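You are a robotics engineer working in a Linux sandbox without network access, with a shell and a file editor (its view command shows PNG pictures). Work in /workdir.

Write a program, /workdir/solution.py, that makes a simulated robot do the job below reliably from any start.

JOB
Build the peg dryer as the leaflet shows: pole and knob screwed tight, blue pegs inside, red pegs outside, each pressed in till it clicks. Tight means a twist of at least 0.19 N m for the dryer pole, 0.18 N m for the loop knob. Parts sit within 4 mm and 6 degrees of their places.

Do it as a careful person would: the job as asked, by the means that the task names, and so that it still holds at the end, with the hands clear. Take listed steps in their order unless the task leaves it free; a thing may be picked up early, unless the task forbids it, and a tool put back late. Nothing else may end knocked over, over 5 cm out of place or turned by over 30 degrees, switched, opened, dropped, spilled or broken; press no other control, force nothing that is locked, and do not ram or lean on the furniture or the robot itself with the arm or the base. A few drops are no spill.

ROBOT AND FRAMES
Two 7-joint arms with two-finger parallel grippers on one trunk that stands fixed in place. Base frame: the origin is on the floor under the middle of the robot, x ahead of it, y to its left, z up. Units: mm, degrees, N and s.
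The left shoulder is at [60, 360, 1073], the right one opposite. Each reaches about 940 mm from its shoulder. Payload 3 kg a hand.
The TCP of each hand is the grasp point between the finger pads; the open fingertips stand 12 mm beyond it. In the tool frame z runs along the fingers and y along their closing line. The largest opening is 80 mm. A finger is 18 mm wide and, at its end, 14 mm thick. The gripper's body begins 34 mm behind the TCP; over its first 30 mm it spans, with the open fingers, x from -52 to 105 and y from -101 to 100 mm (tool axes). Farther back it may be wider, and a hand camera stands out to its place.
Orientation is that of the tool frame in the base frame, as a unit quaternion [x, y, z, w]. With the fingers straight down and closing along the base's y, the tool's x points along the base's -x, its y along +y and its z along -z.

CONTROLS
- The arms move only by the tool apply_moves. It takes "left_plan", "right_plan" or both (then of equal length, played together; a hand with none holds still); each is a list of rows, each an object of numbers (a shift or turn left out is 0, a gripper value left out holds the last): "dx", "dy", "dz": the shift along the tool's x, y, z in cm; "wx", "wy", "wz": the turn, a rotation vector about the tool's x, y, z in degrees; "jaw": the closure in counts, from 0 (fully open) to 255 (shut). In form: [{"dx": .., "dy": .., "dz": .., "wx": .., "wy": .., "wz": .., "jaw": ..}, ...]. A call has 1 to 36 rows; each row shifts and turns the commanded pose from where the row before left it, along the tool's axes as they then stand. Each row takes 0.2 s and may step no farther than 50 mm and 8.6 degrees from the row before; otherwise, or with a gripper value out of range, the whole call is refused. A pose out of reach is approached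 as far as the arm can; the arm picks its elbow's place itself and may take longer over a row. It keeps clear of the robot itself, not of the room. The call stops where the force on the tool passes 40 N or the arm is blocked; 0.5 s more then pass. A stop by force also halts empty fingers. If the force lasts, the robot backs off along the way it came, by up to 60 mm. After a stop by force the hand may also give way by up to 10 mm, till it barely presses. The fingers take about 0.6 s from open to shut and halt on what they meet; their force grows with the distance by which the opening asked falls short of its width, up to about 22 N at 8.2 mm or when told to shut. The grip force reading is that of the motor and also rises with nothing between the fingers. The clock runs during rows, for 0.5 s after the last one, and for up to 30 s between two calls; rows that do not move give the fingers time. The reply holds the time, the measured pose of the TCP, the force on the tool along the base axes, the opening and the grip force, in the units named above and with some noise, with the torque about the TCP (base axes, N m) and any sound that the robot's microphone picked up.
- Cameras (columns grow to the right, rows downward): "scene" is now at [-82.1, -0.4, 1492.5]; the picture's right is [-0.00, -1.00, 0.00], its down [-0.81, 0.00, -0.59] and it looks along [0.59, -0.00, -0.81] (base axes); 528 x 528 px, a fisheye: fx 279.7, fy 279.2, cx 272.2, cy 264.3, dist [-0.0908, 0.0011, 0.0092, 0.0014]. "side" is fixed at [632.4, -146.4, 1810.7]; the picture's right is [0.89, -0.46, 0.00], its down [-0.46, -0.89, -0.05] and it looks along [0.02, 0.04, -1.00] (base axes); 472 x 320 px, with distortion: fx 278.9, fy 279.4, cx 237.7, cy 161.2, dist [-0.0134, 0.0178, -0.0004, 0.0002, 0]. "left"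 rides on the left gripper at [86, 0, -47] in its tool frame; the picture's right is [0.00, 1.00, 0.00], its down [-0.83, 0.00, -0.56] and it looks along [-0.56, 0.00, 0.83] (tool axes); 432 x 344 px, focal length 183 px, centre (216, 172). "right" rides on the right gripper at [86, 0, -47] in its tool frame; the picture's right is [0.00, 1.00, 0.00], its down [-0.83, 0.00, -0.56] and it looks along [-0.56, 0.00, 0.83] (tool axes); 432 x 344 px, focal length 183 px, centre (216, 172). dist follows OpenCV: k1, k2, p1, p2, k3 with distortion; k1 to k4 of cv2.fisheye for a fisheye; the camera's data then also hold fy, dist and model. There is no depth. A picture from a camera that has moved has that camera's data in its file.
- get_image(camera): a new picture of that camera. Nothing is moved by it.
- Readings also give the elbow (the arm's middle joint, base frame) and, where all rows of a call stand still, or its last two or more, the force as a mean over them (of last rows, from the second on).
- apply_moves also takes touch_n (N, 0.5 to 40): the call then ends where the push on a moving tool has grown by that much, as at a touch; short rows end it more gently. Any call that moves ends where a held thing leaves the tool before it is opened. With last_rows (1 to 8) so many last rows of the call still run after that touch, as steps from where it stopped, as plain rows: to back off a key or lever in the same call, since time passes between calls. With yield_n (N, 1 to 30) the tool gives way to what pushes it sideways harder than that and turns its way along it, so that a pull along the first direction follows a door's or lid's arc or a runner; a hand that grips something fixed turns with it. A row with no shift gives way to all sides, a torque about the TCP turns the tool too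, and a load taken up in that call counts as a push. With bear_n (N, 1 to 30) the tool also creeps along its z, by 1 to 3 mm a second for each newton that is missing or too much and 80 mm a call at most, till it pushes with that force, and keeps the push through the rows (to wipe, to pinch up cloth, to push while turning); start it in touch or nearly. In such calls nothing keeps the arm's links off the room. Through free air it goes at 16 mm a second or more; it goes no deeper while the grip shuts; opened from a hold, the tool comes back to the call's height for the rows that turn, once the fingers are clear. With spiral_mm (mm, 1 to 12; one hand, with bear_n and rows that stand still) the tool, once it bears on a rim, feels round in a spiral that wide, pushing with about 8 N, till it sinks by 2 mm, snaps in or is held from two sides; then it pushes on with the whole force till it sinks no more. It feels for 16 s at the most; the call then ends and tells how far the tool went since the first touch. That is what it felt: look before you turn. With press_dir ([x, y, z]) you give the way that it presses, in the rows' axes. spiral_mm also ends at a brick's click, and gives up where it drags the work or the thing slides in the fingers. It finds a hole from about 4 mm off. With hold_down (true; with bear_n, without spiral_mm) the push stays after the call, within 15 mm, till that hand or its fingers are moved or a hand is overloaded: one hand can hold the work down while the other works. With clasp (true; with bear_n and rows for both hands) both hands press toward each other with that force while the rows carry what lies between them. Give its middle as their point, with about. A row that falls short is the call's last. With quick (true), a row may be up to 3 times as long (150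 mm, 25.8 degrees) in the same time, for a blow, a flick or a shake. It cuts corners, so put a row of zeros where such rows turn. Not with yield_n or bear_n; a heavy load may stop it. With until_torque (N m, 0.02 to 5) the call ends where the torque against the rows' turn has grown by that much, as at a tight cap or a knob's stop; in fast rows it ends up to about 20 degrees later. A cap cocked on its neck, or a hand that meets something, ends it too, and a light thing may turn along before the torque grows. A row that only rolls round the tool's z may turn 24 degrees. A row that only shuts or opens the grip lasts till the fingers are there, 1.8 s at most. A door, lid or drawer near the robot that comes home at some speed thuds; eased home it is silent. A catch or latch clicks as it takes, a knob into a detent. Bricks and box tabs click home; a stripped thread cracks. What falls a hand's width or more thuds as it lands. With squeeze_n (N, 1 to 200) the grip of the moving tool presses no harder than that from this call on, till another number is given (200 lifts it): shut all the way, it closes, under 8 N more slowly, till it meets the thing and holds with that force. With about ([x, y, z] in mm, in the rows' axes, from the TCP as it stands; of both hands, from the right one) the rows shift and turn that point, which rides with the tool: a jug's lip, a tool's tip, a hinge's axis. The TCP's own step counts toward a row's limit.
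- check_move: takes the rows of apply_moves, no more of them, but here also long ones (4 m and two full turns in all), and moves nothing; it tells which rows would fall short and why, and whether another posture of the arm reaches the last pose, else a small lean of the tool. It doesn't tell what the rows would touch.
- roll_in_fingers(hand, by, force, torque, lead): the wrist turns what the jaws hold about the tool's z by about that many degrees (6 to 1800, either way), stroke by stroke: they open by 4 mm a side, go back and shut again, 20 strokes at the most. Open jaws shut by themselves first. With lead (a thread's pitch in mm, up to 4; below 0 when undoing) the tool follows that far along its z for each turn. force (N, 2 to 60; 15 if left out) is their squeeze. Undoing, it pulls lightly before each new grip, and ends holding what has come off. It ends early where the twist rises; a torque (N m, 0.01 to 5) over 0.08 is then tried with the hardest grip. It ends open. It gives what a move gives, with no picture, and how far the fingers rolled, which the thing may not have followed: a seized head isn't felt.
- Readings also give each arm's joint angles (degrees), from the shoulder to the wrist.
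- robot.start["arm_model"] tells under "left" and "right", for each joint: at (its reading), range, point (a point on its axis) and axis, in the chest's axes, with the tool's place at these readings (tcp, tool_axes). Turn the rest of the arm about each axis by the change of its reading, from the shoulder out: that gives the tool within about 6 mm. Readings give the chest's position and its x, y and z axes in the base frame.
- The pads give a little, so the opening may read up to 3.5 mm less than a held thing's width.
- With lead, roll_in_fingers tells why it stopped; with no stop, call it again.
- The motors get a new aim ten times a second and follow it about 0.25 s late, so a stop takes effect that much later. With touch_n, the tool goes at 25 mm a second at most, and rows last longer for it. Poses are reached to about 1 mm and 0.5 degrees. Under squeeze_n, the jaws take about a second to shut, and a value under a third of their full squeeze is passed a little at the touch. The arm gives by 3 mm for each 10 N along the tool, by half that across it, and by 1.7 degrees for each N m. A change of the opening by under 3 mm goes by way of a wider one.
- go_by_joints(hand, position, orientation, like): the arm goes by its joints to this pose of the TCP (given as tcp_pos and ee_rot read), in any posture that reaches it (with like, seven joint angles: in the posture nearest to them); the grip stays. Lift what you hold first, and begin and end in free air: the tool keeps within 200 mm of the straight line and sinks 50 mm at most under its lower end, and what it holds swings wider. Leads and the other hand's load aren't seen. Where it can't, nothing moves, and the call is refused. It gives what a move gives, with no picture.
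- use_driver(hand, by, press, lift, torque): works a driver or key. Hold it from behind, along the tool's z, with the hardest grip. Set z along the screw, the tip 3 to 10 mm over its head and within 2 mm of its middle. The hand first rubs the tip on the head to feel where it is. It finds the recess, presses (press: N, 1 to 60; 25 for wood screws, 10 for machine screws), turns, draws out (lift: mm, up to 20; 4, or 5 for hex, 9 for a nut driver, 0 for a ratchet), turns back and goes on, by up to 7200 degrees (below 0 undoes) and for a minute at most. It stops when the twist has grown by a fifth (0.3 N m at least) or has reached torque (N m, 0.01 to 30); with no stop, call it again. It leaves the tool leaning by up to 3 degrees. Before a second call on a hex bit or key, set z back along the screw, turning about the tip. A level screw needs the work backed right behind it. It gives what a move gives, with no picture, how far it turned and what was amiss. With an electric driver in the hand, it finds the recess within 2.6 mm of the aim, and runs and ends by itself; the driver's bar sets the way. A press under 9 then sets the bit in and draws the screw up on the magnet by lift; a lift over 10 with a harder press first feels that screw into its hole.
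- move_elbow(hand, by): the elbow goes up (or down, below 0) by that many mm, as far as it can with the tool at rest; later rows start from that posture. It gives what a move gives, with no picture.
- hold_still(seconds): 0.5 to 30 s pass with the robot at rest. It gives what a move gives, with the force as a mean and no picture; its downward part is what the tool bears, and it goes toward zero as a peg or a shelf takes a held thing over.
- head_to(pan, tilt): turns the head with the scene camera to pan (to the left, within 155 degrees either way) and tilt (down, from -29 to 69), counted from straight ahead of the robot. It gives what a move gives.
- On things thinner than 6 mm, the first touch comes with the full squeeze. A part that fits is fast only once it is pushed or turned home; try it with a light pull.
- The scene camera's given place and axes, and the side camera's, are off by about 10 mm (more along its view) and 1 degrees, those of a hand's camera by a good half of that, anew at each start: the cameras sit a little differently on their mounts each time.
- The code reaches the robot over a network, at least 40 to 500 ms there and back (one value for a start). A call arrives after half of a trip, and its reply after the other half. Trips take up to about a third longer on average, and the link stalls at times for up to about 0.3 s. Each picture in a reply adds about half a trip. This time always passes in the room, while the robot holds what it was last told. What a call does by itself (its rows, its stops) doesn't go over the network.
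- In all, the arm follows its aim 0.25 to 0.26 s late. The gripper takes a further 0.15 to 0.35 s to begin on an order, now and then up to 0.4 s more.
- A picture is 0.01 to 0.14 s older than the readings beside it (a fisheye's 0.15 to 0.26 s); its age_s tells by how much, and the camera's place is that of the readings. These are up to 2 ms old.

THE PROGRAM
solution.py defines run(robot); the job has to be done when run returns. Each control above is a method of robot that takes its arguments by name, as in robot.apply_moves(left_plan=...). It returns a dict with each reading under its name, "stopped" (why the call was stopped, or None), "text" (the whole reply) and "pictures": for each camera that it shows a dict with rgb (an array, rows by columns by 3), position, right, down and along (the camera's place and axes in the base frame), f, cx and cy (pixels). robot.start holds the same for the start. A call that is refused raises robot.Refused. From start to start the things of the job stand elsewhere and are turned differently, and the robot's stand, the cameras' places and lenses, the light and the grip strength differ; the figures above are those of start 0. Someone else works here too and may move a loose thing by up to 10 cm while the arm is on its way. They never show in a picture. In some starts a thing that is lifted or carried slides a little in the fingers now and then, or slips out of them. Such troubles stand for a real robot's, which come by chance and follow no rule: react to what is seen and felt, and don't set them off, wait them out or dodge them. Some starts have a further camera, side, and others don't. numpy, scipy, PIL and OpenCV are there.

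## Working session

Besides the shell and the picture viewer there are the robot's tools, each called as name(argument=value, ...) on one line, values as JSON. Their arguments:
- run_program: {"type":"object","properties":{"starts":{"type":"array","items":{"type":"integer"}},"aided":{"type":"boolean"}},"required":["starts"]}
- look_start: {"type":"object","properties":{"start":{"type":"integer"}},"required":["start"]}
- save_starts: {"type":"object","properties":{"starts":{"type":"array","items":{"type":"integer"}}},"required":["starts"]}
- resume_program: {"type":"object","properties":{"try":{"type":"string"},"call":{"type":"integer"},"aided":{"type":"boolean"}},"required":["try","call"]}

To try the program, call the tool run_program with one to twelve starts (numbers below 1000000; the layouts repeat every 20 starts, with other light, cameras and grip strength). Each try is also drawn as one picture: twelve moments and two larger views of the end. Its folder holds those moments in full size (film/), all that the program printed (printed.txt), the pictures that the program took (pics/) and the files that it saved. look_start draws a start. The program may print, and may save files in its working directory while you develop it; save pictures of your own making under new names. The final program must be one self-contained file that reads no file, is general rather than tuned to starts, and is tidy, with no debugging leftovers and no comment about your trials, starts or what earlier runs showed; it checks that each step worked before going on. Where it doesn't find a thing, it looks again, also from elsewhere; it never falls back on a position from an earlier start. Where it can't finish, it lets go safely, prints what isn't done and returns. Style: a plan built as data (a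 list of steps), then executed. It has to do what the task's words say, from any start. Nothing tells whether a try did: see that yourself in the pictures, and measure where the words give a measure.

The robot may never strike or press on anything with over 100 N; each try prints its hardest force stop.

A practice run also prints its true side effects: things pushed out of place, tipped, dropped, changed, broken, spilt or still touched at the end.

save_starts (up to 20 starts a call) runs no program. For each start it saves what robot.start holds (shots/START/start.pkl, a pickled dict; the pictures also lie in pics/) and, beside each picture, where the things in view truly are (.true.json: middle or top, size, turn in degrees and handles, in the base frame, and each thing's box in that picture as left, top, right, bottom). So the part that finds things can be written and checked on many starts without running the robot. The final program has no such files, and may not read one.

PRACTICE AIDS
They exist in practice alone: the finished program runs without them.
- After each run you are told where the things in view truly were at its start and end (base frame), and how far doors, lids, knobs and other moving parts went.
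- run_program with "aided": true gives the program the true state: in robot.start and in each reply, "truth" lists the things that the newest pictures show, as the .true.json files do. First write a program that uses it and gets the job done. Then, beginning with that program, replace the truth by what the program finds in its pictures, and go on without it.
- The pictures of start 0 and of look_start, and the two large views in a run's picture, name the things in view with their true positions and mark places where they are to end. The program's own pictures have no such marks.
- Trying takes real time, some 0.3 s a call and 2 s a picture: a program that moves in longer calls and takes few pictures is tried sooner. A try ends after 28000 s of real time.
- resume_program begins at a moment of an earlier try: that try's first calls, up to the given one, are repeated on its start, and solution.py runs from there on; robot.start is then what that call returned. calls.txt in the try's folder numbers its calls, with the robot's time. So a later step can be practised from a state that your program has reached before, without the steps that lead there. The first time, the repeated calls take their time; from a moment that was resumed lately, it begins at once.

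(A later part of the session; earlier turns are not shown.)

```bash
cd /workdir; ls runs | tail -20; for n in 20 21 22 23 24 25 26 27; do echo "=== $n"; grep -v '^ ' runs/025_start$n/printed.txt | grep -v '^done\|^== STEP' | cut -c1-220 | head -30; done
```

```text
021_start8
021_start9
022_start10
022_start11
023_start12
023_start13
023_start14
023_start15
024_start16
024_start17
024_start18
024_start19
025_start20
025_start21
025_start22
025_start23
025_start24
025_start25
025_start26
025_start27
=== 20
== END t 784 cpu 81
=== 21
lay the dish on the foot: the dish is no longer where it was
== END t 922 cpu 80
=== 22
press in the red peg on arm 3: the red peg does not go into its place
press in the red peg on arm 3: the red peg does not go into its place
press in the red peg on arm 3: the red peg does not go into its place
== END t 1227 cpu 93
=== 23
== END t 896 cpu 72
=== 24
put arm 1 in: the part slipped out of the fingers
== END t 988 cpu 177
=== 25
== END t 953 cpu 80
=== 26
== END t 793 cpu 82
=== 27
== END t 936 cpu 82
```

```bash
cd /workdir; wc -l src/*.py; cat src/f_job.py
```

```text
   320 src/a_geom.py
   318 src/b_vision.py
   323 src/c_hand.py
   141 src/d_parts.py
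   366 src/e_bench.py
   529 src/f_job.py
  1997 total
# ----------------------------------------------------------------------------------------
# The job

STANDOFF = 60
HOVER = 25
STROKE = 285

# The torques at which three strokes in turn have to end for a part to count as tight, in N m.
TORQUES = (0.28, 0.25, 0.25)

# Sideways tries, along and across the camera's direction, where a part catches on the way in.
NUDGES = [(0, 0), (0.9, 0), (-0.9, 0), (0, 0.8), (0, -0.8), (1.8, 0), (-1.8, 0), (1, 1.2), (-1, -1.2), (1, -1.2),
          (-1, 1.2), (2.7, 0), (-2.7, 0), (0, 1.8), (0, -1.8)]

# Where a held part may be let go: what that costs, the part's pose, entry and play as for a seat, how far the
# hand may lean there, and, if it is not a seat, the pose in which the part then settles.
Place = namedtuple("Place", "cost pose entry play lean settled", defaults=[None])

# A grip on the dryer's axis: the TCP's height on the part, the width there, the hand's lean and the turn to be made.
Grip = namedtuple("Grip", "height width lean sweep", defaults=[0, 0])
HANDLES = {"knob": Grip(18, 30), "pole": Grip(197, 7.4), "foot": Grip(36, 9.6)}


class Job(Bench):

    # Choosing grasps and places

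    def room_for_foot(self, spots):
        """How near the foot's middle would be to other things at each spot.  What lies on the foot goes along."""
        things = [body for body in self.loose + self.fixtures if body.kind != "foot" and not self.on_foot(body)]
        points = np.vstack([body.points[:, :2] for body in things])
        return np.array([norm(points - spot, axis=1).min() for spot in spots])

    def choose_spot(self):
        """A free place for the foot where both arms reach all round the dryer."""
        spots = WORK_SPOT + grid(np.arange(0, 60, 5), steps(80, 5))[:, :2]
        crowding = np.maximum(0, 96 - self.room_for_foot(spots))
        self.spot = spots[np.argmin(norm(spots - WORK_SPOT, axis=1) + 10 * crowding)]

    def spot_away_from(self, part):
        """A place for the dryer, far from the part, to which a hand can carry it in a straight line."""
        start = self.built["foot"].middle[:2]
        needed = np.minimum([79] * 9 + [86], self.room_for_foot([start]) + np.arange(10) - 3)
        spots = [spot for spot in WORK_SPOT + grid(np.arange(-20, 160, 20), steps(180, 20))[:, :2]
                 if min(norm(spot - hand.shoulder[:2]) for hand in self.hands.values()) < 770
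                 and norm(spot - self.spot) > 30 and all(self.room_for_foot(np.linspace(start, spot, 10)) > needed)]
        if not spots:
            raise Trouble("the %s can't be gripped where it lies" % part.kind)
        return max(spots, key=lambda spot: min(280, norm(spot - part.middle[:2])) - norm(spot - start) / 4)

    def seat_places(self, seat, hand, hold):
        """The turns that the part may have in its seat.  A screw should leave the wrist room for its first turn."""
        kind, pose = KINDS[seat.kind], self.seat_pose(seat)
        poses = [pose @ spin for spin in spins(kind.period)]
        costs = [(WRIST_TURN - hand.twist(pose @ inv(hold))) / 5 if seat.pitch else 0 for pose in poses]
        return [Place(cost, pose, seat.entry, seat.play, kind.lean) for cost, pose in zip(costs, poses)]

    def free_spots(self, part):
        """Roomy spots for either hand, with their costs: where the parts were laid out, or beside the board there."""
        corners = np.array([home.middle[:2] for home in self.homes])
        (near, right), (far, left) = corners.min(0), corners.max(0)
        across = [*np.arange(right, left + 25, 35), right - 135, left + 135]
        spots = grid(np.arange(near + 10, far, 35), across, [self.table])[:, :3]
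        points = np.vstack([body.points[::3, :2] for body in self.bodies if body is not part])
        rooms = np.array([min(norm(points - xy, axis=1).min(), norm(xy - self.spot) - 110) for xy in spots[:, :2]])
        costs = 1 + np.maximum(0, 70 - rooms) / 2 + 1000 * (rooms < 25)
        found = []
        for hand in self.hands.values():
            reach = np.abs(norm(spots[:, :2] - hand.shoulder[:2], axis=1) - 640) / 8
            found += sorted(zip(costs + reach, spots), key=lambda option: option[0])[:10]
        return found

    def clutters_at_home(self, without=None):
        """The clutter for each hand as it will be with the dryer on its spot."""
        way = shift(*(self.spot - self.built["foot"].middle[:2])) if self.astray() else np.eye(4)
        bodies = [body for body in self.loose + self.fixtures if body is not without]
        bodies += [body.copy(way @ body.pose) for body in self.built.values()]
        return [Clutter(hand, bodies, self.table) for hand in self.hands.values()]

    def resting_places(self, part, hold, stage, spots):
        """Where the part may be laid down in a rest of that stage, or without a stage, just as it is held.
        It is brought to 10 mm above these, since the fingers may reach lower than it does."""
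        kind, places = KINDS[part.kind], []
        if stage == 0 and part.kind != "pole" and kind.stand:
            entry = RACK_HEIGHT - kind.stand - 10 if "peg" in part.kind else 10
            places = [Place(0, shift(z=10) @ home.pose @ spin, entry, 15, MOST_LEAN, home.pose)
                      for home in self.vacant_homes(part.kind, part) for spin in spins(kind.period)]
        as_held = grounded(part.kind, down(0) @ hold)
        for slant, released, settled in [(0, as_held, as_held)] if stage is None else attitudes(part.kind, hold, stage):
            for cost, spot in spots:
                places += [Place(cost + slant, shift(z=10) @ frame @ released, 5, 25, MOST_LEAN, frame @ settled)
                           for frame in (shift(*spot) @ spin for spin in spins(30))]
        return places

    def taking(self, clutter, part, grasp):
        tool = part.pose @ grasp.approach
        cost = clutter.cost([tool @ shift(z=-back) for back in (0, STANDOFF / 2, STANDOFF)], grasp.opening)
        cost += sum(100 for snag in self.snags if separation(tool, snag) < 50)
        if cost < np.inf and not np.allclose(grasp.pose, grasp.approach):
            return cost if part.copy(shift(z=3) @ tool @ inv(grasp.pose)).clearance(clutter.bodies) > 0 else np.inf
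        return cost

    def best_place(self, clutter, part, grasp, places, yaw, onward=None, margin=1.5):
        """The cost of the best of the places for a part held in that grasp, and that place.
        With onward, a clutter for each hand, one of them must be able to take the part up again from there."""
        def extra(place):
            tool = place.pose @ grasp.pose
            laid = place.settled is not None and part.copy(place.settled)
            if laid and place.cost and laid.clearance(clutter.bodies) < 8:
                return np.inf
            tools = [tool, shift(z=place.entry + HOVER) @ tool, tool @ shift(z=-STANDOFF)]
            cost = clutter.cost(tools, opening_for(grasp.width), margin)
            if onward and cost < np.inf:
                options = [(30 * (other.hand is not self.user), (other, laid, again))
                           for other in onward for again in grasps(laid, True)]
                cost += cheapest(options, lambda option: self.taking(*option), 10)[0]
            return cost

        options = [(place.cost + abs(clutter.hand.yaw(place.pose @ grasp.pose) - yaw) / 25, place)
                   for place in places if lean_of(place.pose @ grasp.pose) < place.lean]
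        return cheapest(options, extra, 20 if onward else 0)

    def best_grasp(self, hand, part, places, onward=None):
        """The best grasp with which that hand can take the part to one of the places, which depend on the hold."""
        clutter = self.clutter(hand, part)

        def extra(grasp):
            cost, yaw = self.taking(clutter, part, grasp), hand.yaw(part.pose @ grasp.approach)
            if cost < np.inf:
                cost += self.best_place(clutter, part, grasp, places(inv(grasp.pose)), yaw, onward)[0]
            return cost

        options = [(grasp.cost + abs(hand.yaw(part.pose @ grasp.approach) - hand.yaw(hand.aim)) / 25, grasp)
                   for grasp in grasps(part)]
        return cheapest(options, extra, 40 if onward else 0)[1]

    def plan(self, parts, seat):
        """A hand, a part and a grasp that take the part to the seat, or else to where it lies better; or None."""
        for hand, part in itertools.product(self.both_hands(), parts):
            grasp = self.best_grasp(hand, part, lambda hold: self.seat_places(seat, hand, hold))
            if grasp:
                return hand, part, grasp
        for part in parts:
            spots, onward = self.free_spots(part), self.clutters_at_home(part)
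            stages = range(KINDS[part.kind].rests[rest_of(part)[0]].stage + 1)
            for stage, hand in itertools.product(stages, self.both_hands()):
                grasp = self.best_grasp(hand, part, lambda hold: self.resting_places(part, hold, stage, spots), onward)
                if grasp:
                    return hand, part, grasp
        return None

    def place_for_load(self, places, onward=None):
        hand = self.hand
        held = hand.grasp._replace(pose=inv(hand.hold))
        return self.best_place(self.clutter(), hand.load, held, places, hand.yaw(hand.aim), onward, -1.5)[1]

    # Handling the parts

    def reach_in(self, goal, what):
        """Moves the open fingers round a part, feeling for anything in the way."""
        hand = self.hand
        if hand.path().to(goal @ shift(z=-5), pace=5).to(goal, pace=2.5).rest(1).run(touch_n=5):
            if norm(place_of(hand.pose) - place_of(goal)) > 4:
                self.snags.append(goal)
                raise Trouble("the fingers met something on the way to the " + what)
            hand.path().back(1, 1).rest(1).run()

    def lift_for(self, part):
        """How far the part must rise to be free of its holder or seat."""
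        others = [body for body in self.bodies if body is not part]
        rises = (rise for rise in range(10, 91, 10) if part.copy(shift(z=rise) @ part.pose).clearance(others, 8) > 6)
        return next(rises, 10)

    def pick(self, part, grasp):
        hand = self.hand
        for reach in (15, 6):
            self.travel(part.pose @ grasp.approach @ shift(z=-STANDOFF), grasp.opening)
            if self.locate(part, hand.look(), reach) < 3:
                break
        self.reach_in(part.pose @ grasp.approach, part.kind)
        self.locate(part, hand.look(), 6)
        off = inv(hand.pose) @ part.pose @ grasp.approach
        if norm(place_of(off)[:2]) > 2.5:
            hand.path().to(hand.aim @ shift(*place_of(off)[:2]), pace=3).rest(1).run(touch_n=5)
            off = inv(hand.pose) @ part.pose @ grasp.approach
        start, lift = hand.aim, self.lift_for(part)
        self.loose.remove(part)
        hand.load, hand.grasp = part, grasp
        hand.hold = hand.gripped = shift(off[0, 3], 0, off[2, 3]) @ turn(y=rotvec(off)[1]) @ inv(grasp.pose)
        hand.path().jaw(0).up(6, 3).up(lift - 6, 12).run()
        if not hand.holds(grasp.width):
            hand.load = None
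            hand.path().to(start, pace=5).run(touch_n=4)
            raise Trouble("the fingers missed the %s" % part.kind)

    def let_go(self, width):
        self.hand.load = None
        self.hand.path().jaw(opening_for(width)).back(STANDOFF, 15).rest(2).run()

    def lower(self, place):
        """Lowers the held part into the place by touch, trying a little aside where it catches."""
        hand, height = self.hand, place.entry + 2
        tool = place.pose @ inv(hand.hold)
        ahead = turn(z=hand.yaw(tool))[:3, :2]
        for nudge in NUDGES:
            goal = shift(*(ahead @ nudge)) @ tool
            path = hand.path().to(shift(z=height + 2) @ goal, pace=5).rest(1)
            if not path.to(shift(z=-place.play - 10) @ goal, pace=3).run(touch_n=5):
                raise Trouble("the %s met nothing at its place" % hand.load.kind)
            height = hand.pose[2, 3] - tool[2, 3]
            if height < place.play:
                return
            if height > place.entry + 8:
                break
        raise Trouble("the %s does not go into its place" % hand.load.kind)

    def set_down(self):
        """Lays the held part down where it can best be taken up again."""
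        hand, part = self.hand, self.hand.load
        spots, onward = self.free_spots(part), self.clutters_at_home()
        for stage, again in [(0, onward), (1, onward), (2, onward), (0, None), (None, None)]:
            place = self.place_for_load(self.resting_places(part, hand.hold, stage, spots), again)
            if place:
                break
        else:
            raise Trouble("there is no place to lay the %s down" % part.kind)
        self.travel(shift(z=place.entry + HOVER) @ place.pose @ inv(hand.hold))
        self.check_load(hand.look())
        self.lower(place)
        self.let_go(hand.grasp.width)
        _, found = self.inspect(part.kind, part.copy(place.settled).middle)
        if found:
            self.loose.append(found)

    def sits_in(self, part, seat):
        """Whether a loose part has already got into the seat; a peg may still stand proud."""
        off = inv(self.seat_pose(seat)) @ part.pose
        return (norm(off[:2, 3]) < 4 and -4 < off[2, 3] < seat.play + 13 * ("peg" in seat.kind) and tilt_of(off) < 10
                and (seat.kind != "arm" or abs(yaw_of(off)) < 10))

    def fetch(self, seat):
        """Gets a part into the fingers of a hand, held so that it can go into the seat.  Strays are taken first.
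        One that lies badly is laid down better, and the dryer is carried aside if it is in the way.
        Returns False if a part turns out to be in the seat already."""
        for _ in range(8):
            if self.hand.load:
                if self.place_for_load(self.seat_places(seat, self.hand, self.hand.hold)):
                    return True
                self.set_down()
                self.centre_dryer()
            if self.missing(seat.kind):
                self.take_stock(seat.kind)
            if not seat.onto:
                self.choose_spot()
            parts = sorted((part for part in self.loose if part.kind == seat.kind),
                           key=lambda part: norm(place_of(part.pose) - place_of(self.seat_pose(seat))))
            if parts and self.sits_in(parts[0], seat):
                self.loose.remove(parts[0])
                self.built[seat.name] = parts[0]
                return False
            strays = [part for part in parts if all(norm(part.middle - home.middle) > 20 for home in self.homes)]
            plan = self.plan(strays, seat) or self.plan(parts, seat)
            if plan:
                self.take_over(plan[0])
                self.pick(plan[1], plan[2])
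            elif parts and self.built and not self.astray():
                self.carry_dryer(self.spot_away_from(parts[0]))
            else:
                raise Trouble("no %s is to be seen where it can be gripped" % seat.kind)
        raise Trouble("the %s can't be gripped so that it goes in" % seat.kind)

    def bring(self, seat):
        """Carries the held part to just above its seat, looking at both.  Returns the place to lower it into."""
        hand = self.hand
        for looks in range(5):
            place = self.place_for_load(self.seat_places(seat, hand, hand.hold))
            if not place:
                raise Trouble("there is no way to bring the %s to its place" % seat.name)
            above = shift(z=seat.entry + HOVER) @ place.pose @ inv(hand.hold)
            off = inv(hand.aim) @ above
            if looks and norm(place_of(off)) < 3 and norm(rotvec(off)) < 3:
                return place
            self.travel(above)
            view = hand.look()
            if not self.check_load(view):
                raise Trouble("the %s is not properly in the fingers" % seat.kind)
            if seat.onto:
                self.track_dryer([view])
        raise Trouble("the %s does not keep still" % seat.kind)

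    def click(self, name):
        for force in (12, 14):
            if not self.hand.heard_click():
                self.hand.path().up(-9, 1).run(touch_n=force)
        if self.hand.heard_click():
            self.fast.add(name)

    def press_home(self, seat):
        """Presses on the head of a peg that has not been heard to click."""
        hand, peg = self.hand, self.built[seat.name]
        clutter, head = self.clutter(without=peg), self.seat_pose(seat) @ shift(z=peg.shape.height + 12)
        options = [(pitch + abs(hand.twist(head @ spin @ down(0))) / 25, head @ spin @ down(0, pitch))
                   for spin in spins(0) for pitch in (0, 15)]
        tool = cheapest(options, lambda tool: clutter.cost([tool, shift(z=40) @ tool], 0))[1]
        if tool is None:
            raise Trouble("there is no way to press on the " + seat.name)
        self.travel(shift(z=40) @ tool, 0)
        hand.path().to(shift(z=-4) @ tool, pace=3).run(touch_n=4)
        self.click(seat.name)
        peg.pose = self.seat_pose(seat)
        hand.path().up(STANDOFF, 15).jaw(40).run()

    def start_thread(self, seat):
        """Gives the held part a first turn about its own axis, and tries with a light pull whether it holds."""
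        hand = self.hand
        hand.path().swing(hand.load.middle, min(265, hand.twist(hand.aim) + 145), 7.5, seat.pitch).run()
        rest = hand.aim
        if not hand.path().up(5, 0.8).run(touch_n=3):
            raise Trouble("the thread of the %s did not take" % seat.name)
        hand.path().to(rest, pace=2).run()

    def check_seated(self, seat, play):
        """Looks whether the part sits as deep as it should, and if it doesn't seem so, again from all sides.
        A part that does not is counted as astray."""
        for stations in (None, ALL_ROUND):
            views = self.look_round(self.built[seat.name].middle, stations) if stations else [self.hand.look()]
            if views:
                self.track_dryer(views)
                if seat.name in self.fast or self.height_in(seat, views) < play:
                    return
        del self.built[seat.name]
        raise Trouble("the %s does not sit in its place" % seat.name)

    def install(self, name):
        seat = SEATS[name]
        if name not in self.built and self.fetch(seat):
            hand, part = self.hand, self.hand.load
            self.lower(self.bring(seat))
            if "peg" in seat.kind:
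                self.click(name)
            if seat.pitch:
                self.start_thread(seat)
            pose = self.seat_pose(seat)
            part.pose = pose @ shift(z=max(0, part.pose[2, 3] - pose[2, 3]) if seat.pitch else 0)
            self.built[name] = part
            self.let_go(hand.grasp.width)
        if "peg" in seat.kind and name not in self.fast:
            self.press_home(seat)
        self.check_seated(seat, seat.play + 2 if seat.pitch else 3)

    # Turning the screwed parts

    def axis(self, name):
        return shift(*self.built.get("pole", self.built["foot"]).middle[:2], self.built[name].pose[2, 3])

    def close_in(self, name, grip):
        """Brings the open fingers round the dryer's axis, placed so that the hand can make the grip's turn.
        Returns the tool's pose relative to the part's axis."""
        hand, clutter, axis = self.hand, self.clutter(), self.axis(name)

        def extra(tool):
            turned = [axis @ turn(z=-angle) @ tool for angle in np.linspace(0, grip.sweep, grip.sweep // 15 + 1)]
            if any(abs(hand.twist(a) - hand.twist(b)) > 90 for a, b in zip(turned, turned[1:])):
                return np.inf
            backs = [turned[end] @ shift(z=-STANDOFF) for end in (0, -1)]
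            return clutter.cost(turned + backs, opening_for(grip.width), 0)

        tools = [spin @ shift(z=grip.height) @ down(0, grip.lean) for spin in spins(5)]
        options = [(abs(hand.twist(axis @ tool) + 60 * hand.sign - grip.sweep / 2) / 20, tool) for tool in tools]
        tool = cheapest(options, extra)[1]
        if tool is None:
            raise Trouble("there is no way to get a grip on the " + name)
        self.travel(axis @ tool @ shift(z=-STANDOFF), opening_for(grip.width))
        self.track_dryer([hand.look()])
        self.reach_in(self.axis(name) @ tool, name)
        return tool

    def clasp(self, name, grip, tool, press):
        """Centres the open fingers on the part, shuts them and presses down by that many mm."""
        hand = self.hand
        self.track_dryer([hand.look()])
        hand.path().to(self.axis(name) @ tool, pace=3).jaw(0).up(-press, 1).run()
        if not hand.holds(grip.width):
            raise Trouble("the fingers missed the " + name)

    def screw_down(self, name, grip):
        """Turns a part whose thread has taken, stroke by stroke, until it resists."""
        hand, seat, part = self.hand, SEATS[name], self.built[name]
        tool, feed = self.close_in(name, grip), seat.pitch * STROKE / 360
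        for _ in range(int(seat.play / feed) + 2):
            self.clasp(name, grip, tool, 0.5)
            resists = hand.path().roll(STROKE, seat.pitch).run(until_torque=0.08)
            height = part.pose[2, 3] - self.seat_pose(seat)[2, 3]
            part.pose = shift(z=-min(feed, height)) @ part.pose
            if resists and height < 2 + feed:
                break
            turned = hand.twist(self.axis(name) @ tool) - hand.twist(hand.aim)
            hand.path().jaw(opening_for(grip.width)).roll(-turned).to(self.axis(name) @ tool).run()
        self.let_go(grip.width)
        part.pose = self.seat_pose(seat)
        views = [hand.look()]
        self.track_dryer(views)
        height = self.height_in(seat, views)
        if 3.5 < height < np.inf:
            part.pose = shift(z=height) @ part.pose
            raise Trouble("the %s still stands proud" % name)

    def tighten(self, name, grip):
        """Turns a part slowly until the torque has ended three strokes, each with a new grip."""
        hand, tool, stops = self.hand, self.close_in(name, grip), 0
        for _ in range(14):
            self.clasp(name, grip, tool, 1.5)
            axis, yaw = place_of(self.axis(name)), hand.yaw(hand.aim)
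            stops += hand.path().swing(axis, grip.sweep, 2.5).run(until_torque=TORQUES[stops])
            if stops == len(TORQUES):
                self.fast.add(name)
                return self.let_go(grip.width)
            hand.path().jaw(opening_for(grip.width)).swing(axis, hand.yaw(hand.aim) - yaw, 7).up(1.5, 2).run()
        raise Trouble("the %s does not get tight" % name)

    # After a trouble

    def back_off(self):
        """Up and away from whatever the hand was at.  A part that does not come along is left where it is."""
        hand = self.hand
        if hand.load:
            start = hand.aim
            if hand.slack(shift(z=20) @ start) < 0 or not hand.path().up(self.lift_for(hand.load), 3).run(touch_n=14):
                return
            hand.load = None
            hand.path().to(start, pace=2).run()
        path = hand.path().jaw(min(80, hand.width + 14))
        path.back(40 if hand.slack(hand.aim @ shift(z=-40)) > 0 else 0, 5).run(touch_n=8)

    def carry_dryer(self, spot):
        """Carries what is built to the spot, just clear of the table, with the hand that reaches best."""
        foot = self.built["foot"]
        ends = np.array([spot, foot.middle[:2]])
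        self.take_over(min(self.hands.values(), key=lambda hand: norm(ends - hand.shoulder[:2], axis=1).max()))
        self.study()
        hand, name = self.hand, next(name for name in HANDLES if name in self.built)
        self.clasp(name, HANDLES[name], self.close_in(name, HANDLES[name]), 0)
        start, way = place_of(hand.pose), spot - foot.middle[:2]
        hand.path().up(9, 2).rest(2).run()
        hand.path().to(shift(*way) @ hand.aim, pace=5).run(touch_n=6)
        hand.path().up(-12, 1.5).run(touch_n=8)
        self.shift_dryer(place_of(hand.pose) - start)
        self.let_go(HANDLES[name].width)
        self.study()

    def astray(self):
        return "foot" in self.built and norm(self.built["foot"].middle[:2] - self.spot) > 25

    def centre_dryer(self):
        if self.astray():
            if self.room_for_foot([self.spot])[0] < 79:
                self.choose_spot()
            self.carry_dryer(self.spot)

    def recover(self, afresh):
        """Gets ready to try a step again.  With afresh, a held part is laid down, to be gripped anew."""
        self.back_off()
        if self.hand.load and (afresh or self.astray() or self.hand is not self.user):
            self.set_down()
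        if self.built and not self.astray():
            self.take_over(self.user)
            self.study()

    def empty_hand(self):
        if self.hand.load:
            self.set_down()


# ----------------------------------------------------------------------------------------
# The plan

Step = namedtuple("Step", "title hand action details", defaults=[{}])
PLAN = [
    Step("move the hands aside", "left", Job.clear_the_view),
    Step("find the parts on the left", "left", Job.survey,
         dict(kinds=("hub", "disc", "arm", "knob"), marks=("hub", "disc"))),
    Step("find the parts on the right", "right", Job.survey,
         dict(kinds=("foot", "dish", "blue peg", "red peg", "pole"), marks=("blue peg", "red peg"))),
    Step("look for parts that are still missing", "right", Job.find_the_rest),
    Step("stand the foot within reach", "right", Job.install, dict(name="foot")),
    Step("lay the dish on the foot", "right", Job.install, dict(name="dish")),
    Step("start the pole on its thread", "right", Job.install, dict(name="pole")),
    Step("screw the pole down", "right", Job.screw_down, dict(name="pole", grip=Grip(170, 12, 0, STROKE))),
    Step("tighten the pole", "right", Job.tighten, dict(name="pole", grip=Grip(138, 36, 60, 45))),
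    Step("measure the pole", "left", Job.study),
    Step("put the hub on", "left", Job.install, dict(name="hub")),
    *[Step("put %s in" % name, "left", Job.install, dict(name=name)) for name in ARMS],
    Step("lay the disc on", "left", Job.install, dict(name="disc")),
    Step("start the knob on its thread", "left", Job.install, dict(name="knob")),
    Step("screw the knob down", "left", Job.screw_down, dict(name="knob", grip=Grip(17, 30, 0, STROKE))),
    Step("tighten the knob", "left", Job.tighten, dict(name="knob", grip=Grip(16, 30, 0, 85))),
    Step("measure the arms", "right", Job.study),
    *[Step("press in the " + name, "right", Job.install, dict(name=name)) for name in SEATS if "peg" in name],
    Step("take the hands away", "right", Job.park),
]
ATTEMPTS = 10


def attempt(job, robot, step):
    """Does a step, trying again after a trouble.  Returns whether it got done."""
    job.user = job.hands[step.hand]
    for count in range(ATTEMPTS):
        try:
            if count:
                job.recover(afresh=count % 2 == 0)
            job.centre_dryer()
            job.take_over(job.user)
            step.action(job, **step.details)
            return True
        except (Trouble, robot.Refused) as trouble:
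            print("%s: %s" % (step.title, trouble))
    return False


def run(robot):
    job = Job(robot)
    for index, step in enumerate(PLAN):
        if not attempt(job, robot, step):
            for action in (job.back_off, job.empty_hand, job.park):
                with contextlib.suppress(Trouble, robot.Refused):
                    action()
            print("Not done:", "; ".join(left.title for left in PLAN[index:]))
            return
        print("done:", step.title)
```

```bash
cd /workdir; grep -n 'STEP\|does not go' runs/025_start22/printed.txt | tail -20; cat dev/lg.sh; cat dev/rep.py
```

```text
242:== STEP 12 put arm 2 in (call 132, t 347, cpu 35)
263:== STEP 13 put arm 3 in (call 142, t 373, cpu 36)
284:== STEP 14 put arm 4 in (call 152, t 400, cpu 37)
348:== STEP 15 lay the disc on (call 180, t 487, cpu 59)
370:== STEP 16 start the knob on its thread (call 191, t 516, cpu 61)
394:== STEP 17 screw the knob down (call 204, t 554, cpu 62)
439:== STEP 18 tighten the knob (call 237, t 656, cpu 66)
460:== STEP 19 measure the arms (call 252, t 690, cpu 67)
471:== STEP 20 press in the blue peg on arm 1 (call 259, t 707, cpu 69)
493:== STEP 21 press in the blue peg on arm 2 (call 271, t 740, cpu 70)
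513:== STEP 22 press in the blue peg on arm 3 (call 281, t 768, cpu 71)
536:== STEP 23 press in the blue peg on arm 4 (call 294, t 806, cpu 72)
556:== STEP 24 press in the red peg on arm 1 (call 304, t 835, cpu 73)
576:== STEP 25 press in the red peg on arm 2 (call 314, t 862, cpu 74)
601:== STEP 26 press in the red peg on arm 3 (call 327, t 896, cpu 76)
634:press in the red peg on arm 3: the red peg does not go into its place
663:press in the red peg on arm 3: the red peg does not go into its place
723:press in the red peg on arm 3: the red peg does not go into its place
757:== STEP 27 press in the red peg on arm 4 (call 441, t 1191, cpu 91)
781:== STEP 28 take the hands away (call 453, t 1222, cpu 93)
#!/bin/bash
# lg.sh run from to [cols]
awk -v a="== STEP $2 " -v b="== STEP $(( ${3:-$2} + 1 )) " 'index($0,a)==1{p=1} index($0,b)==1{p=0} p' /workdir/runs/$1/printed.txt | sed -e 's/ tilt / /; s/\[//g; s/\]//g; s/,//g; s/  */ /g' | cut -c1-${4:-200}
"""offline: rebuild job and view from a run's vNNNN.pkl"""
exec(open('/workdir/dev/off.py').read())
_w=open('/workdir/dev/wrap.py').read()
exec(_w[_w.index('def _body'):_w.index('def _flush')])
_st=pickle.load(open('/workdir/shots/0/start.pkl','rb'))
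class Fake:
    start=_st
    class Refused(Exception): pass
    def get_image(s,camera): return {'pictures':{camera:s.pic}}
def rd(run): return glob.glob('/workdir/runs/'+run)[0] if '/' not in run else run
def load(run,n,when='before',job=None):
    rec=pickle.load(open('%s/v%04d.pkl'%(rd(run),n),'rb'))
    pic=dict(rec['pic']); pic['rgb']=cv2.imdecode(np.frombuffer(pic['rgb'],np.uint8),1)
    r=Fake(); r.pic=pic; j=Job(r); _restore(j,rec['before']); h=j.hands[rec['side']]; v=h.look()
    if when=='after':
        _restore(j,rec['after'])
        if h.load and v.load: v.load.pose=v.tool@h.hold
    if job: v.hand=job.hands[rec['side']]
    v.raw=pic['rgb']; v.name='%s:%d'%(run[:11],n); v.truth=rec['truth']
    return j,v
def looks(run): return sorted(int(f[-8:-4]) for f in glob.glob(rd(run)+'/v*.pkl'))
def draw(run,ns,out='/tmp/o.png',cols=2,S=2,when='after',half=None,centre=None,bare=False):
    ims=[]
    for n in ns:
        j,v=load(run,n,when); bodies=[] if bare else [b for b in j.bodies if b.shape.colour]+v.riders[2:]
        ims.append(overlay(v,bodies,j.bodies,S=S,half=half,centre=centre))
    sheet(ims,out,cols)
if __name__=='__main__' and len(sys.argv)>2 and sys.argv[0].endswith('rep.py'):
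    o=dict(a.split('=') for a in sys.argv[2:] if '=' in a)
    draw(sys.argv[1],[int(a) for a in sys.argv[2:] if '=' not in a],**{k:(v if k in('out','when') else eval(v)) for k,v in o.items()})
```

```bash
cd /workdir; cat src/e_bench.py
```

```text
# ----------------------------------------------------------------------------------------
# What is on the table

TABLE_HEIGHT = 750
BOARD = 9
RACK_HEIGHT = 62
WORK_SPOT = np.array([660, -30])

# Wide views, in sets, for the left hand and mirrored for the right: x, y, height above the table, yaw.
OVERVIEWS = [[(540, 170, 280, 0), (540, 340, 280, 0)], [(620, 90, 260, 25), (620, 400, 260, -25)],
             [(600, -20, 290, 0), (680, 250, 280, 0)]]

# Views of one point: the wrist's turn, the hand's pitch, the camera's distance and its shift sideways.
FOR_THE_CAMERA = [(-125, 0, 160, 0), (-45, 25, 180, 50), (-45, -22, 180, -50), (40, 15, 150, 0), (40, 0, 230, 70),
                  (130, 0, 160, 0)]
ALL_ROUND = [(-90, 0, 190, 0), (0, 10, 190, 0), (100, 0, 190, 0)]
CLOSE_UP = [(-110, 0, 160, 0), (-45, 5, 160, 0), (20, 15, 160, 0), (100, 0, 160, 0)]


def viewpoint(target, yaw, pitch, distance):
    """The tool pose from which the camera looks straight at the target."""
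    return shift(*target) @ down(yaw, pitch) @ shift(*-place_of(CAMERA @ shift(z=distance)))


class Bench:
    """The hands, what is known of the table, and the looking that keeps it up to date.  hand is the one at work
    and user the one that the step is meant for.  The parts are loose, in a hand or built; fast names those that
    are screwed tight or have clicked.  Homes are the places where the parts were laid out, and fixtures the
    holders there.  Snags are the tool poses on the way to which the fingers met something unknown."""

    def __init__(self, robot):
        self.hands = {side: Hand(robot, side) for side in ("left", "right")}
        self.hand = self.user = None
        self.table, self.tables, self.spot = TABLE_HEIGHT, {}, WORK_SPOT
        self.loose, self.fixtures, self.homes, self.built, self.fast = [], [], [], {}, set()
        self.snags = []

    @property
    def bodies(self):
        return self.loose + self.fixtures + list(self.built.values())

    def both_hands(self):
        return sorted(self.hands.values(), key=lambda hand: hand is not self.user)

    def missing(self, kind):
        return KINDS[kind].count - sum(body.kind == kind for body in self.bodies)

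    def vacant_homes(self, kind, without=None):
        return [home for home in self.homes if KINDS[home.kind] is KINDS[kind] and all(
            part is without or norm(part.middle - home.middle) > 20 for part in self.loose)]

    def seat_pose(self, seat):
        """Where the part is to end, upright.  The hub is turned so that the arms will suit the right hand."""
        if not seat.onto:
            return shift(*self.spot, self.table)
        mouth = self.built[seat.onto].pose @ seat.mouth
        yaw = self.hands["right"].bearing(place_of(mouth)) - 56 if seat.kind == "hub" else yaw_of(mouth)
        return shift(*place_of(mouth)) @ turn(z=yaw) @ shift(z=-seat.depth)

    # Getting about

    def clutter(self, hand=None, without=None):
        table = min(self.table, without.points[:, 2].min()) if without else self.table
        return Clutter(hand or self.hand, [body for body in self.bodies if body is not without], table)

    def travel(self, goal, width=None):
        hand = self.hand
        hand.raise_elbow()
        route, brisk = Route(self.clutter(), goal, max(hand.width, width or 0)), 30 if hand.load else 45
        for finder, margin, pace in ((route.plain, 15, brisk), (route.plain, 6, 20), (route.winding, 7, 12)):
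            way = finder(margin)
            if way:
                hand.path().to(*way, pace=pace, width=width).rest(2).run()
                return
        raise Trouble("there is no clear way")

    def parking(self, hand):
        return shift(470, 400 * hand.sign, self.table + 300) @ down(0)

    def clear_the_view(self):
        for hand in self.hands.values():
            goal = self.parking(hand)
            hand.path().up(max(0, goal[2, 3] - hand.aim[2, 3]), 40).to(goal, width=80).run()

    def park(self):
        self.travel(self.parking(self.hand))

    def take_over(self, hand):
        """Parks the other hand.  Each arm has its own idea of the table's height."""
        if self.hand is not hand:
            if self.hand:
                self.park()
            self.hand = hand
            self.raise_table(self.tables.get(hand.side, self.table) - self.table, self.bodies + self.homes)

    def raise_table(self, rise, bodies):
        self.table += rise
        for body in bodies:
            body.pose = shift(z=rise) @ body.pose

    def photograph(self, stations):
        """Pictures from the stations.  Each is a list of poses, of which the first free one is taken, if any."""
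        hand, clutter, views = self.hand, self.clutter(), []
        for poses in stations:
            for pose in poses:
                if hand.slack(pose) > 3 and clutter.gap(pose, 80) > 20:
                    self.travel(pose, None if hand.load else 80)
                    views.append(hand.look())
                    break
        return views

    def look_round(self, target, stations):
        bearing, sign = self.hand.bearing(target), self.hand.sign
        return self.photograph(
            [[viewpoint(target, bearing - sign * (45 + twist), pitch, distance + more) @ shift(y=aside)
              for more in range(0, 160, 30)] for twist, pitch, distance, aside in stations])

    def outlooks(self):
        """Yields one set of pictures of the table after another, each from other places."""
        sign = self.hand.sign
        for stations in OVERVIEWS:
            yield self.photograph([[shift(x, y * sign, self.table + height + more) @ down(yaw * sign, 8)
                                    for more in (0, 50)] for x, y, height, yaw in stations])
            if stations is OVERVIEWS[0] and "foot" in self.built:
                yield self.look_round(self.built["foot"].middle, ALL_ROUND)

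    # Finding the parts

    def spots(self, level, near=None, reach=150):
        spots = [np.array([x, y, level]) for x in range(540, 961, TILE) for y in range(-600, 601, TILE)]
        return [spot for spot in spots if norm((spot - self.hand.shoulder)[:2]) < 900
                and (near is None or norm((spot - near)[:2]) < reach)]

    def find(self, views, kind):
        """Adds the parts of a kind that wait upright in their holders or on the table to the known ones."""
        rests, others = [(grounded(kind, UPRIGHT), min(SHAPES[kind].period, 180))], self.bodies
        if "peg" in kind:
            others.append(Body("rack", shift(750, 0, self.table), Shape([box(500, 1300, (0, RACK_HEIGHT))])))
        for score, body in search(views, kind, rests, self.spots(self.table + KINDS[kind].stand), others):
            if self.missing(kind) and score > 0.6 and not overlaps(body, self.loose):
                if kind == "arm":
                    self.tell_ends(views, body)
                self.loose.append(body)

    def tell_ends(self, views, arm):
        """An arm's outline is nearly the same either way round; its holes tell which way it lies."""
        rivals = [arm.copy(), arm.copy(about(shift(*arm.middle), turn(z=180)) @ arm.pose)]
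        rows = grid(steps(3, 1), steps(3, 1), wz=steps(2, 1))
        scores = [sum(Freedom([rival.copy()], shift(*arm.middle), [10] * 6).scan([view], self.bodies, rows, 1, False)
                      for view in views) for rival in rivals]
        arm.pose = rivals[int(np.argmax(scores))].pose

    def survey(self, kinds, marks):
        """Finds this hand's parts, then adjusts its camera on them, looking mainly at the marks."""
        self.loose = [part for part in self.loose if part.kind not in kinds]
        for views in self.outlooks():
            for kind in filter(self.missing, kinds):
                self.find(views, kind)
            if not any(map(self.missing, kinds)):
                break
        parts = [part for part in self.loose if part.kind in kinds]
        if sum(map(self.missing, kinds)) > 2 or all(map(self.missing, marks)):
            raise Trouble("too few of the parts are to be seen")
        self.place_fixtures()
        target = np.mean([part.middle + [0, 0, part.shape.height / 2] for part in parts if part.kind in marks], 0)
        rise, doubtful = fit_mount(views + self.look_round(target, FOR_THE_CAMERA), parts, self.bodies)
        self.raise_table(rise, [body for body in self.bodies if body not in parts])
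        self.tables[self.hand.side] = self.table
        self.loose = [part for part in self.loose if part not in doubtful]
        self.place_fixtures()

    def place_fixtures(self):
        """The pegs wait in a rack, the arms on two rails and the pole on a stand."""
        self.homes, self.fixtures = [part.copy() for part in self.loose], []
        heads, arms, poles = ([part for part in self.loose if word in part.kind] for word in ("peg", "arm", "pole"))
        if heads:
            centre, (length, width), yaw = cv2.minAreaRect(np.float32([part.middle[:2] for part in heads]))
            rack = Shape([box(length + 44, width + 44, (0, RACK_HEIGHT))])
            self.fixtures.append(Body("rack", shift(*centre, self.table) @ turn(z=yaw), rack))
        if arms:
            rows = [(arm, moved(inv(arm.pose), np.array([place_of(other.pose) for other in arms]))) for arm in arms]
            abreast = [(arm, row[np.abs(row[:, 0]) < 8, 1]) for arm, row in rows]
            first, across = max(abreast, key=lambda row: len(row[1]))
            rails = [Block((x - 4, x + 4), (across.min() - 18, across.max() + 18), (0, 19.5)) for x in (15, 105)]
            rails.append(Block((19, 101), (across.mean() - 7, across.mean() + 7), (0, 4)))
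            frame = shift(*place_of(first.pose)[:2], self.table) @ turn(z=yaw_of(first.pose))
            self.fixtures.append(Body("rails", frame, Shape(rails)))
        for pole in poles:
            stand = Shape([box(52, 52, (0, 7.5)), Rod(5, (8, 24))])
            self.fixtures.append(Body("stand", shift(*pole.middle[:2], self.table), stand))

    def guesses(self, views, kind, near=None, reach=75):
        """Where the pictures may show a stray part, lying in any way on the table or on top of something,
        or back in a home or a seat.  Returns scores and bodies, best first."""
        others, period = self.bodies, SHAPES[kind].period
        rests = [(grounded(kind, rest.turned), period if tilt_of(rest.turned) % 180 < 1 else 360)
                 for rest in KINDS[kind].rests]
        spots = self.spots(self.table, near, reach)
        ledges = [body.points for body in others if body.kind in ("rack", "rails", "foot", "hub", "arm")]
        tops = [{round(np.median(points[points[:, 2] > points[:, 2].mean(), 2]) - self.table, -1) for points in ledges
                 if norm((points - spot)[:, :2], axis=1).min() < 45} for spot in spots]
        spots += [spot + [0, 0, top] for spot, levels in zip(spots, tops) for top in levels]
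        found = search(views, kind, rests, spots, others)
        seats = [seat for seat in SEATS.values()
                 if seat.kind == kind and seat.onto in self.built and seat.name not in self.built]
        rows = grid(steps(3, 1.5), steps(3, 1.5), np.arange(0, 13, 1.5), wz=steps(90 * (90 <= period <= 180), 10))
        for pose in [home.pose for home in self.vacant_homes(kind)] + [self.seat_pose(seat) for seat in seats]:
            body = Body(kind, pose)
            showing, share = best_views(views, body, others)
            if share > 0.2 and (near is None or norm(body.middle - near) < reach):
                found.append((Freedom([body], pose, [20, 20, 20, 1, 1, 200]).scan(showing, others, rows, 1.5), body))
        return sorted(found, key=lambda item: -item[0])

    def identify(self, views, kind, near):
        """Measures a stray part in close pictures.  Returns how well they bear it out, and the part, if they do."""
        others, results = self.bodies, [(0.6, None)]
        for _, guess in self.guesses(views, kind, near)[:8]:
            for level in (True, False):
                quality, body = polish(views, guess, others, level)
                sunk = self.table - body.points[:, 2].min()
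                if sunk < BOARD + 2 and not overlaps(body, [other for other in others if other.kind == kind]):
                    results.append((quality + 0.04 * level, body))
        return max(results, key=lambda result: result[0])

    def inspect(self, kind, point):
        views = self.look_round(point, CLOSE_UP)
        return self.identify(views, kind, point) if views else (0, None)

    def leads(self, kind):
        """Yields the points where wide pictures may show a stray part, if need be those of the other hand too."""
        for hand in self.both_hands():
            self.take_over(hand)
            for views in filter(None, self.outlooks()):
                points = []
                for score, guess in self.guesses(views, kind):
                    if score > 0.45 and all(norm(guess.middle - point) > 45 for point in points):
                        points.append(guess.middle)
                yield from points[:3]

    def take_stock(self, kind):
        """Looks for the parts of a kind that are unaccounted for.  The edges of known parts may feign one
        next to them, so a faint find there counts only if nothing better turns up."""
        faint = [(0, None)]
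        for point in self.leads(kind):
            quality, part = self.inspect(kind, point)
            alike = [body for body in self.bodies if body.shape.colour == SHAPES[kind].colour]
            if part and quality < 0.82 and part.clearance(alike) < 10:
                faint.append((quality, part))
            elif part:
                self.loose.append(part)
            if not self.missing(kind):
                return
        _, part = max(faint, key=lambda find: find[0])
        if part and not overlaps(part, self.loose):
            self.loose.append(part)

    def find_the_rest(self):
        for kind in filter(self.missing, KINDS):
            self.take_stock(kind)

    def locate(self, part, view, reach):
        """Measures a loose part anew and returns how far it is from where it was thought to be."""
        others, home, results = self.bodies, part.pose, []
        turning = part.shape.period > 0 or tilt_of(home) > 10
        for span, bonus in ((0, 0.05), (reach, 0)):
            part.pose = home
            freedom = Freedom([part], shift(*part.middle), [5, 5, 0.2, 0, 0, 5 * turning])
            freedom.scan([view], others, grid(steps(span, 1.5), steps(span, 1.5), wz=steps(span * turning, 1.5)), 1.5)
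            support = fit([view], [part], [freedom], others)[part]
            plain, coloured = (freedom.scan([view], others, grid(), 1.5, by_colour) for by_colour in (False, True))
            results.append((support + max(plain - 0.15, coloured) + bonus, part.pose))
        quality, part.pose = max(results, key=lambda result: result[0])
        if quality < 1:
            self.loose.remove(part)
            raise Trouble("the %s is no longer where it was" % part.kind)
        return norm(place_of(part.pose) - place_of(home))

    # Watching the dryer and the part in the fingers

    def track_dryer(self, views, rise=0.05):
        """Measures all that is built so far.  Hub and arms have play until the knob is tight."""
        built, others = self.built, self.bodies
        everything = list(built.values())
        base = built.get("dish", built["foot"])
        whole = Freedom(everything, built["foot"].pose, [1.5, 1.5, rise, 0, 0, 0])
        showing, share = best_views(views, base, others)
        if share > 0.15 and whole.scan(showing, others, grid(steps(9, 1.5), steps(9, 1.5)), 1.5, judges=[base]) < 0.35:
            self.refind_dryer(views, base)
        freedoms, give = [whole], 0.15 if "knob" in self.fast else 1
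        freedoms += [Freedom([b], b.pose, [0.5, 0.5, 0.2, 0, 0, 0]) for b in everything if b.kind in ("foot", "dish")]
        if "hub" in built:
            crown = [body for body in everything if body.kind not in ("foot", "dish", "pole")]
            judges = [body for body in crown if body.kind in ("hub", "arm")]
            cross = Freedom(crown, shift(*built["hub"].middle), [0.3, 0.3, 0.1, 2 * give, 2 * give, 6])
            cross.scan(views, others, grid(wz=steps(45, 0.75)), 1.5, judges=judges)
            freedoms.append(cross)
        for name, body in built.items():
            if body.kind == "arm":
                pegs = [built[seat.name] for seat in SEATS.values() if seat.onto == name and seat.name in built]
                arm = Freedom([body] + pegs, body.pose @ shift(z=17), [0.3, 0.3, 0.2, 1.5 * give, 3 * give, 1.5])
                arm.scan(views, others, grid(wy=steps(8 * give, 1), wz=steps(3, 1)), 1, False, [body])
                freedoms.append(arm)
            elif body.kind == "disc":
                freedoms.append(Freedom([body], body.pose, [0.3, 0.3, 0.5, 0.5, 0.5, 0]))
        fit(views, [b for b in everything if b.kind != "knob" and "peg" not in b.kind], freedoms, others)
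        self.table += whole.used[2]

    def refind_dryer(self, views, base):
        spots = self.spots(base.pose[2, 3], base.middle)
        found = search(views, base.kind, [(UPRIGHT, 0)], spots, self.loose + self.fixtures)
        if not found or found[0][0] < 0.4:
            raise Trouble("the dryer is not to be seen")
        self.shift_dryer(found[0][1].middle - base.middle)
        raise Trouble("the dryer has moved")

    def on_foot(self, body):
        return "foot" in self.built and norm((body.middle - self.built["foot"].middle)[:2]) < 70

    def shift_dryer(self, way):
        for body in [*filter(self.on_foot, self.loose), *self.built.values()]:
            body.pose = shift(*way[:2]) @ body.pose

    def study(self):
        """Measures the dryer from several sides, with the hand that is to work on it."""
        top = max(body.points[:, 2].max() for body in self.built.values())
        views = self.look_round([*self.built["foot"].middle[:2], max(top - 50, self.table + 20)], ALL_ROUND)
        if not views:
            raise Trouble("the dryer can't be looked at")
        for _ in range(2):
            self.track_dryer(views, rise=1 if len(views) > 1 else 0.05)

    def height_in(self, seat, views):
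        """How far above its seat the pictures show a built part; infinite if they don't show it."""
        part = self.built[seat.name]
        others = [other for other in self.bodies if other is not part]
        trial = part.copy(shift(z=self.seat_pose(seat)[2, 3] - part.pose[2, 3]) @ part.pose)
        freedom = Freedom([trial], trial.pose, [1, 1, 5, 1, 1, 100])
        rows = grid(z=np.arange(-2, 14, 0.5), wz=steps(90 * (seat.kind == "knob"), 10))
        score = freedom.scan(best_views(views, trial, others)[0], others, rows, 0.8, False)
        part.pose = part.pose @ turn(z=freedom.used[5])
        return freedom.used[2] if score > 0.45 else np.inf

    def check_load(self, view):
        """Measures the part in the fingers, which may have slid in them.  Returns whether it shows well."""
        hand, part, others, results = self.hand, view.load, self.bodies, []
        if not hand.holds(hand.grasp.width):
            if hand.width <= SHUT:
                hand.load = None
                raise Trouble("the %s is no longer in the fingers" % part.kind)
            return False
        cases = [(False, [0.4, 0.3, 0.4, 0.5, 0.7, 0.5], grid()),
                 (True, [1.5, 0.4, 4, 1, 4, 1], grid(x=steps(10, 1), z=steps(12, 1), wy=steps(15, 1.5)))]
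        for slid, spread, rows in cases:
            part.pose = view.tool @ hand.gripped
            freedom = Freedom([part], view.tool, spread)
            freedom.scan([view], others, rows, 0.8, False)
            support = fit([view], [part], [freedom], others)[part]
            score = freedom.scan([view], others, grid(), 0.8, False)
            results.append((support + score - 0.1 * slid, support, slid, inv(view.tool) @ part.pose))
        _, support, slid, hold = max(results, key=lambda result: result[0])
        if support > 0.35:
            hand.hold, hand.gripped = hold, hold if slid else hand.gripped
        part.pose = view.tool @ hand.hold
        return support > 0.35
```

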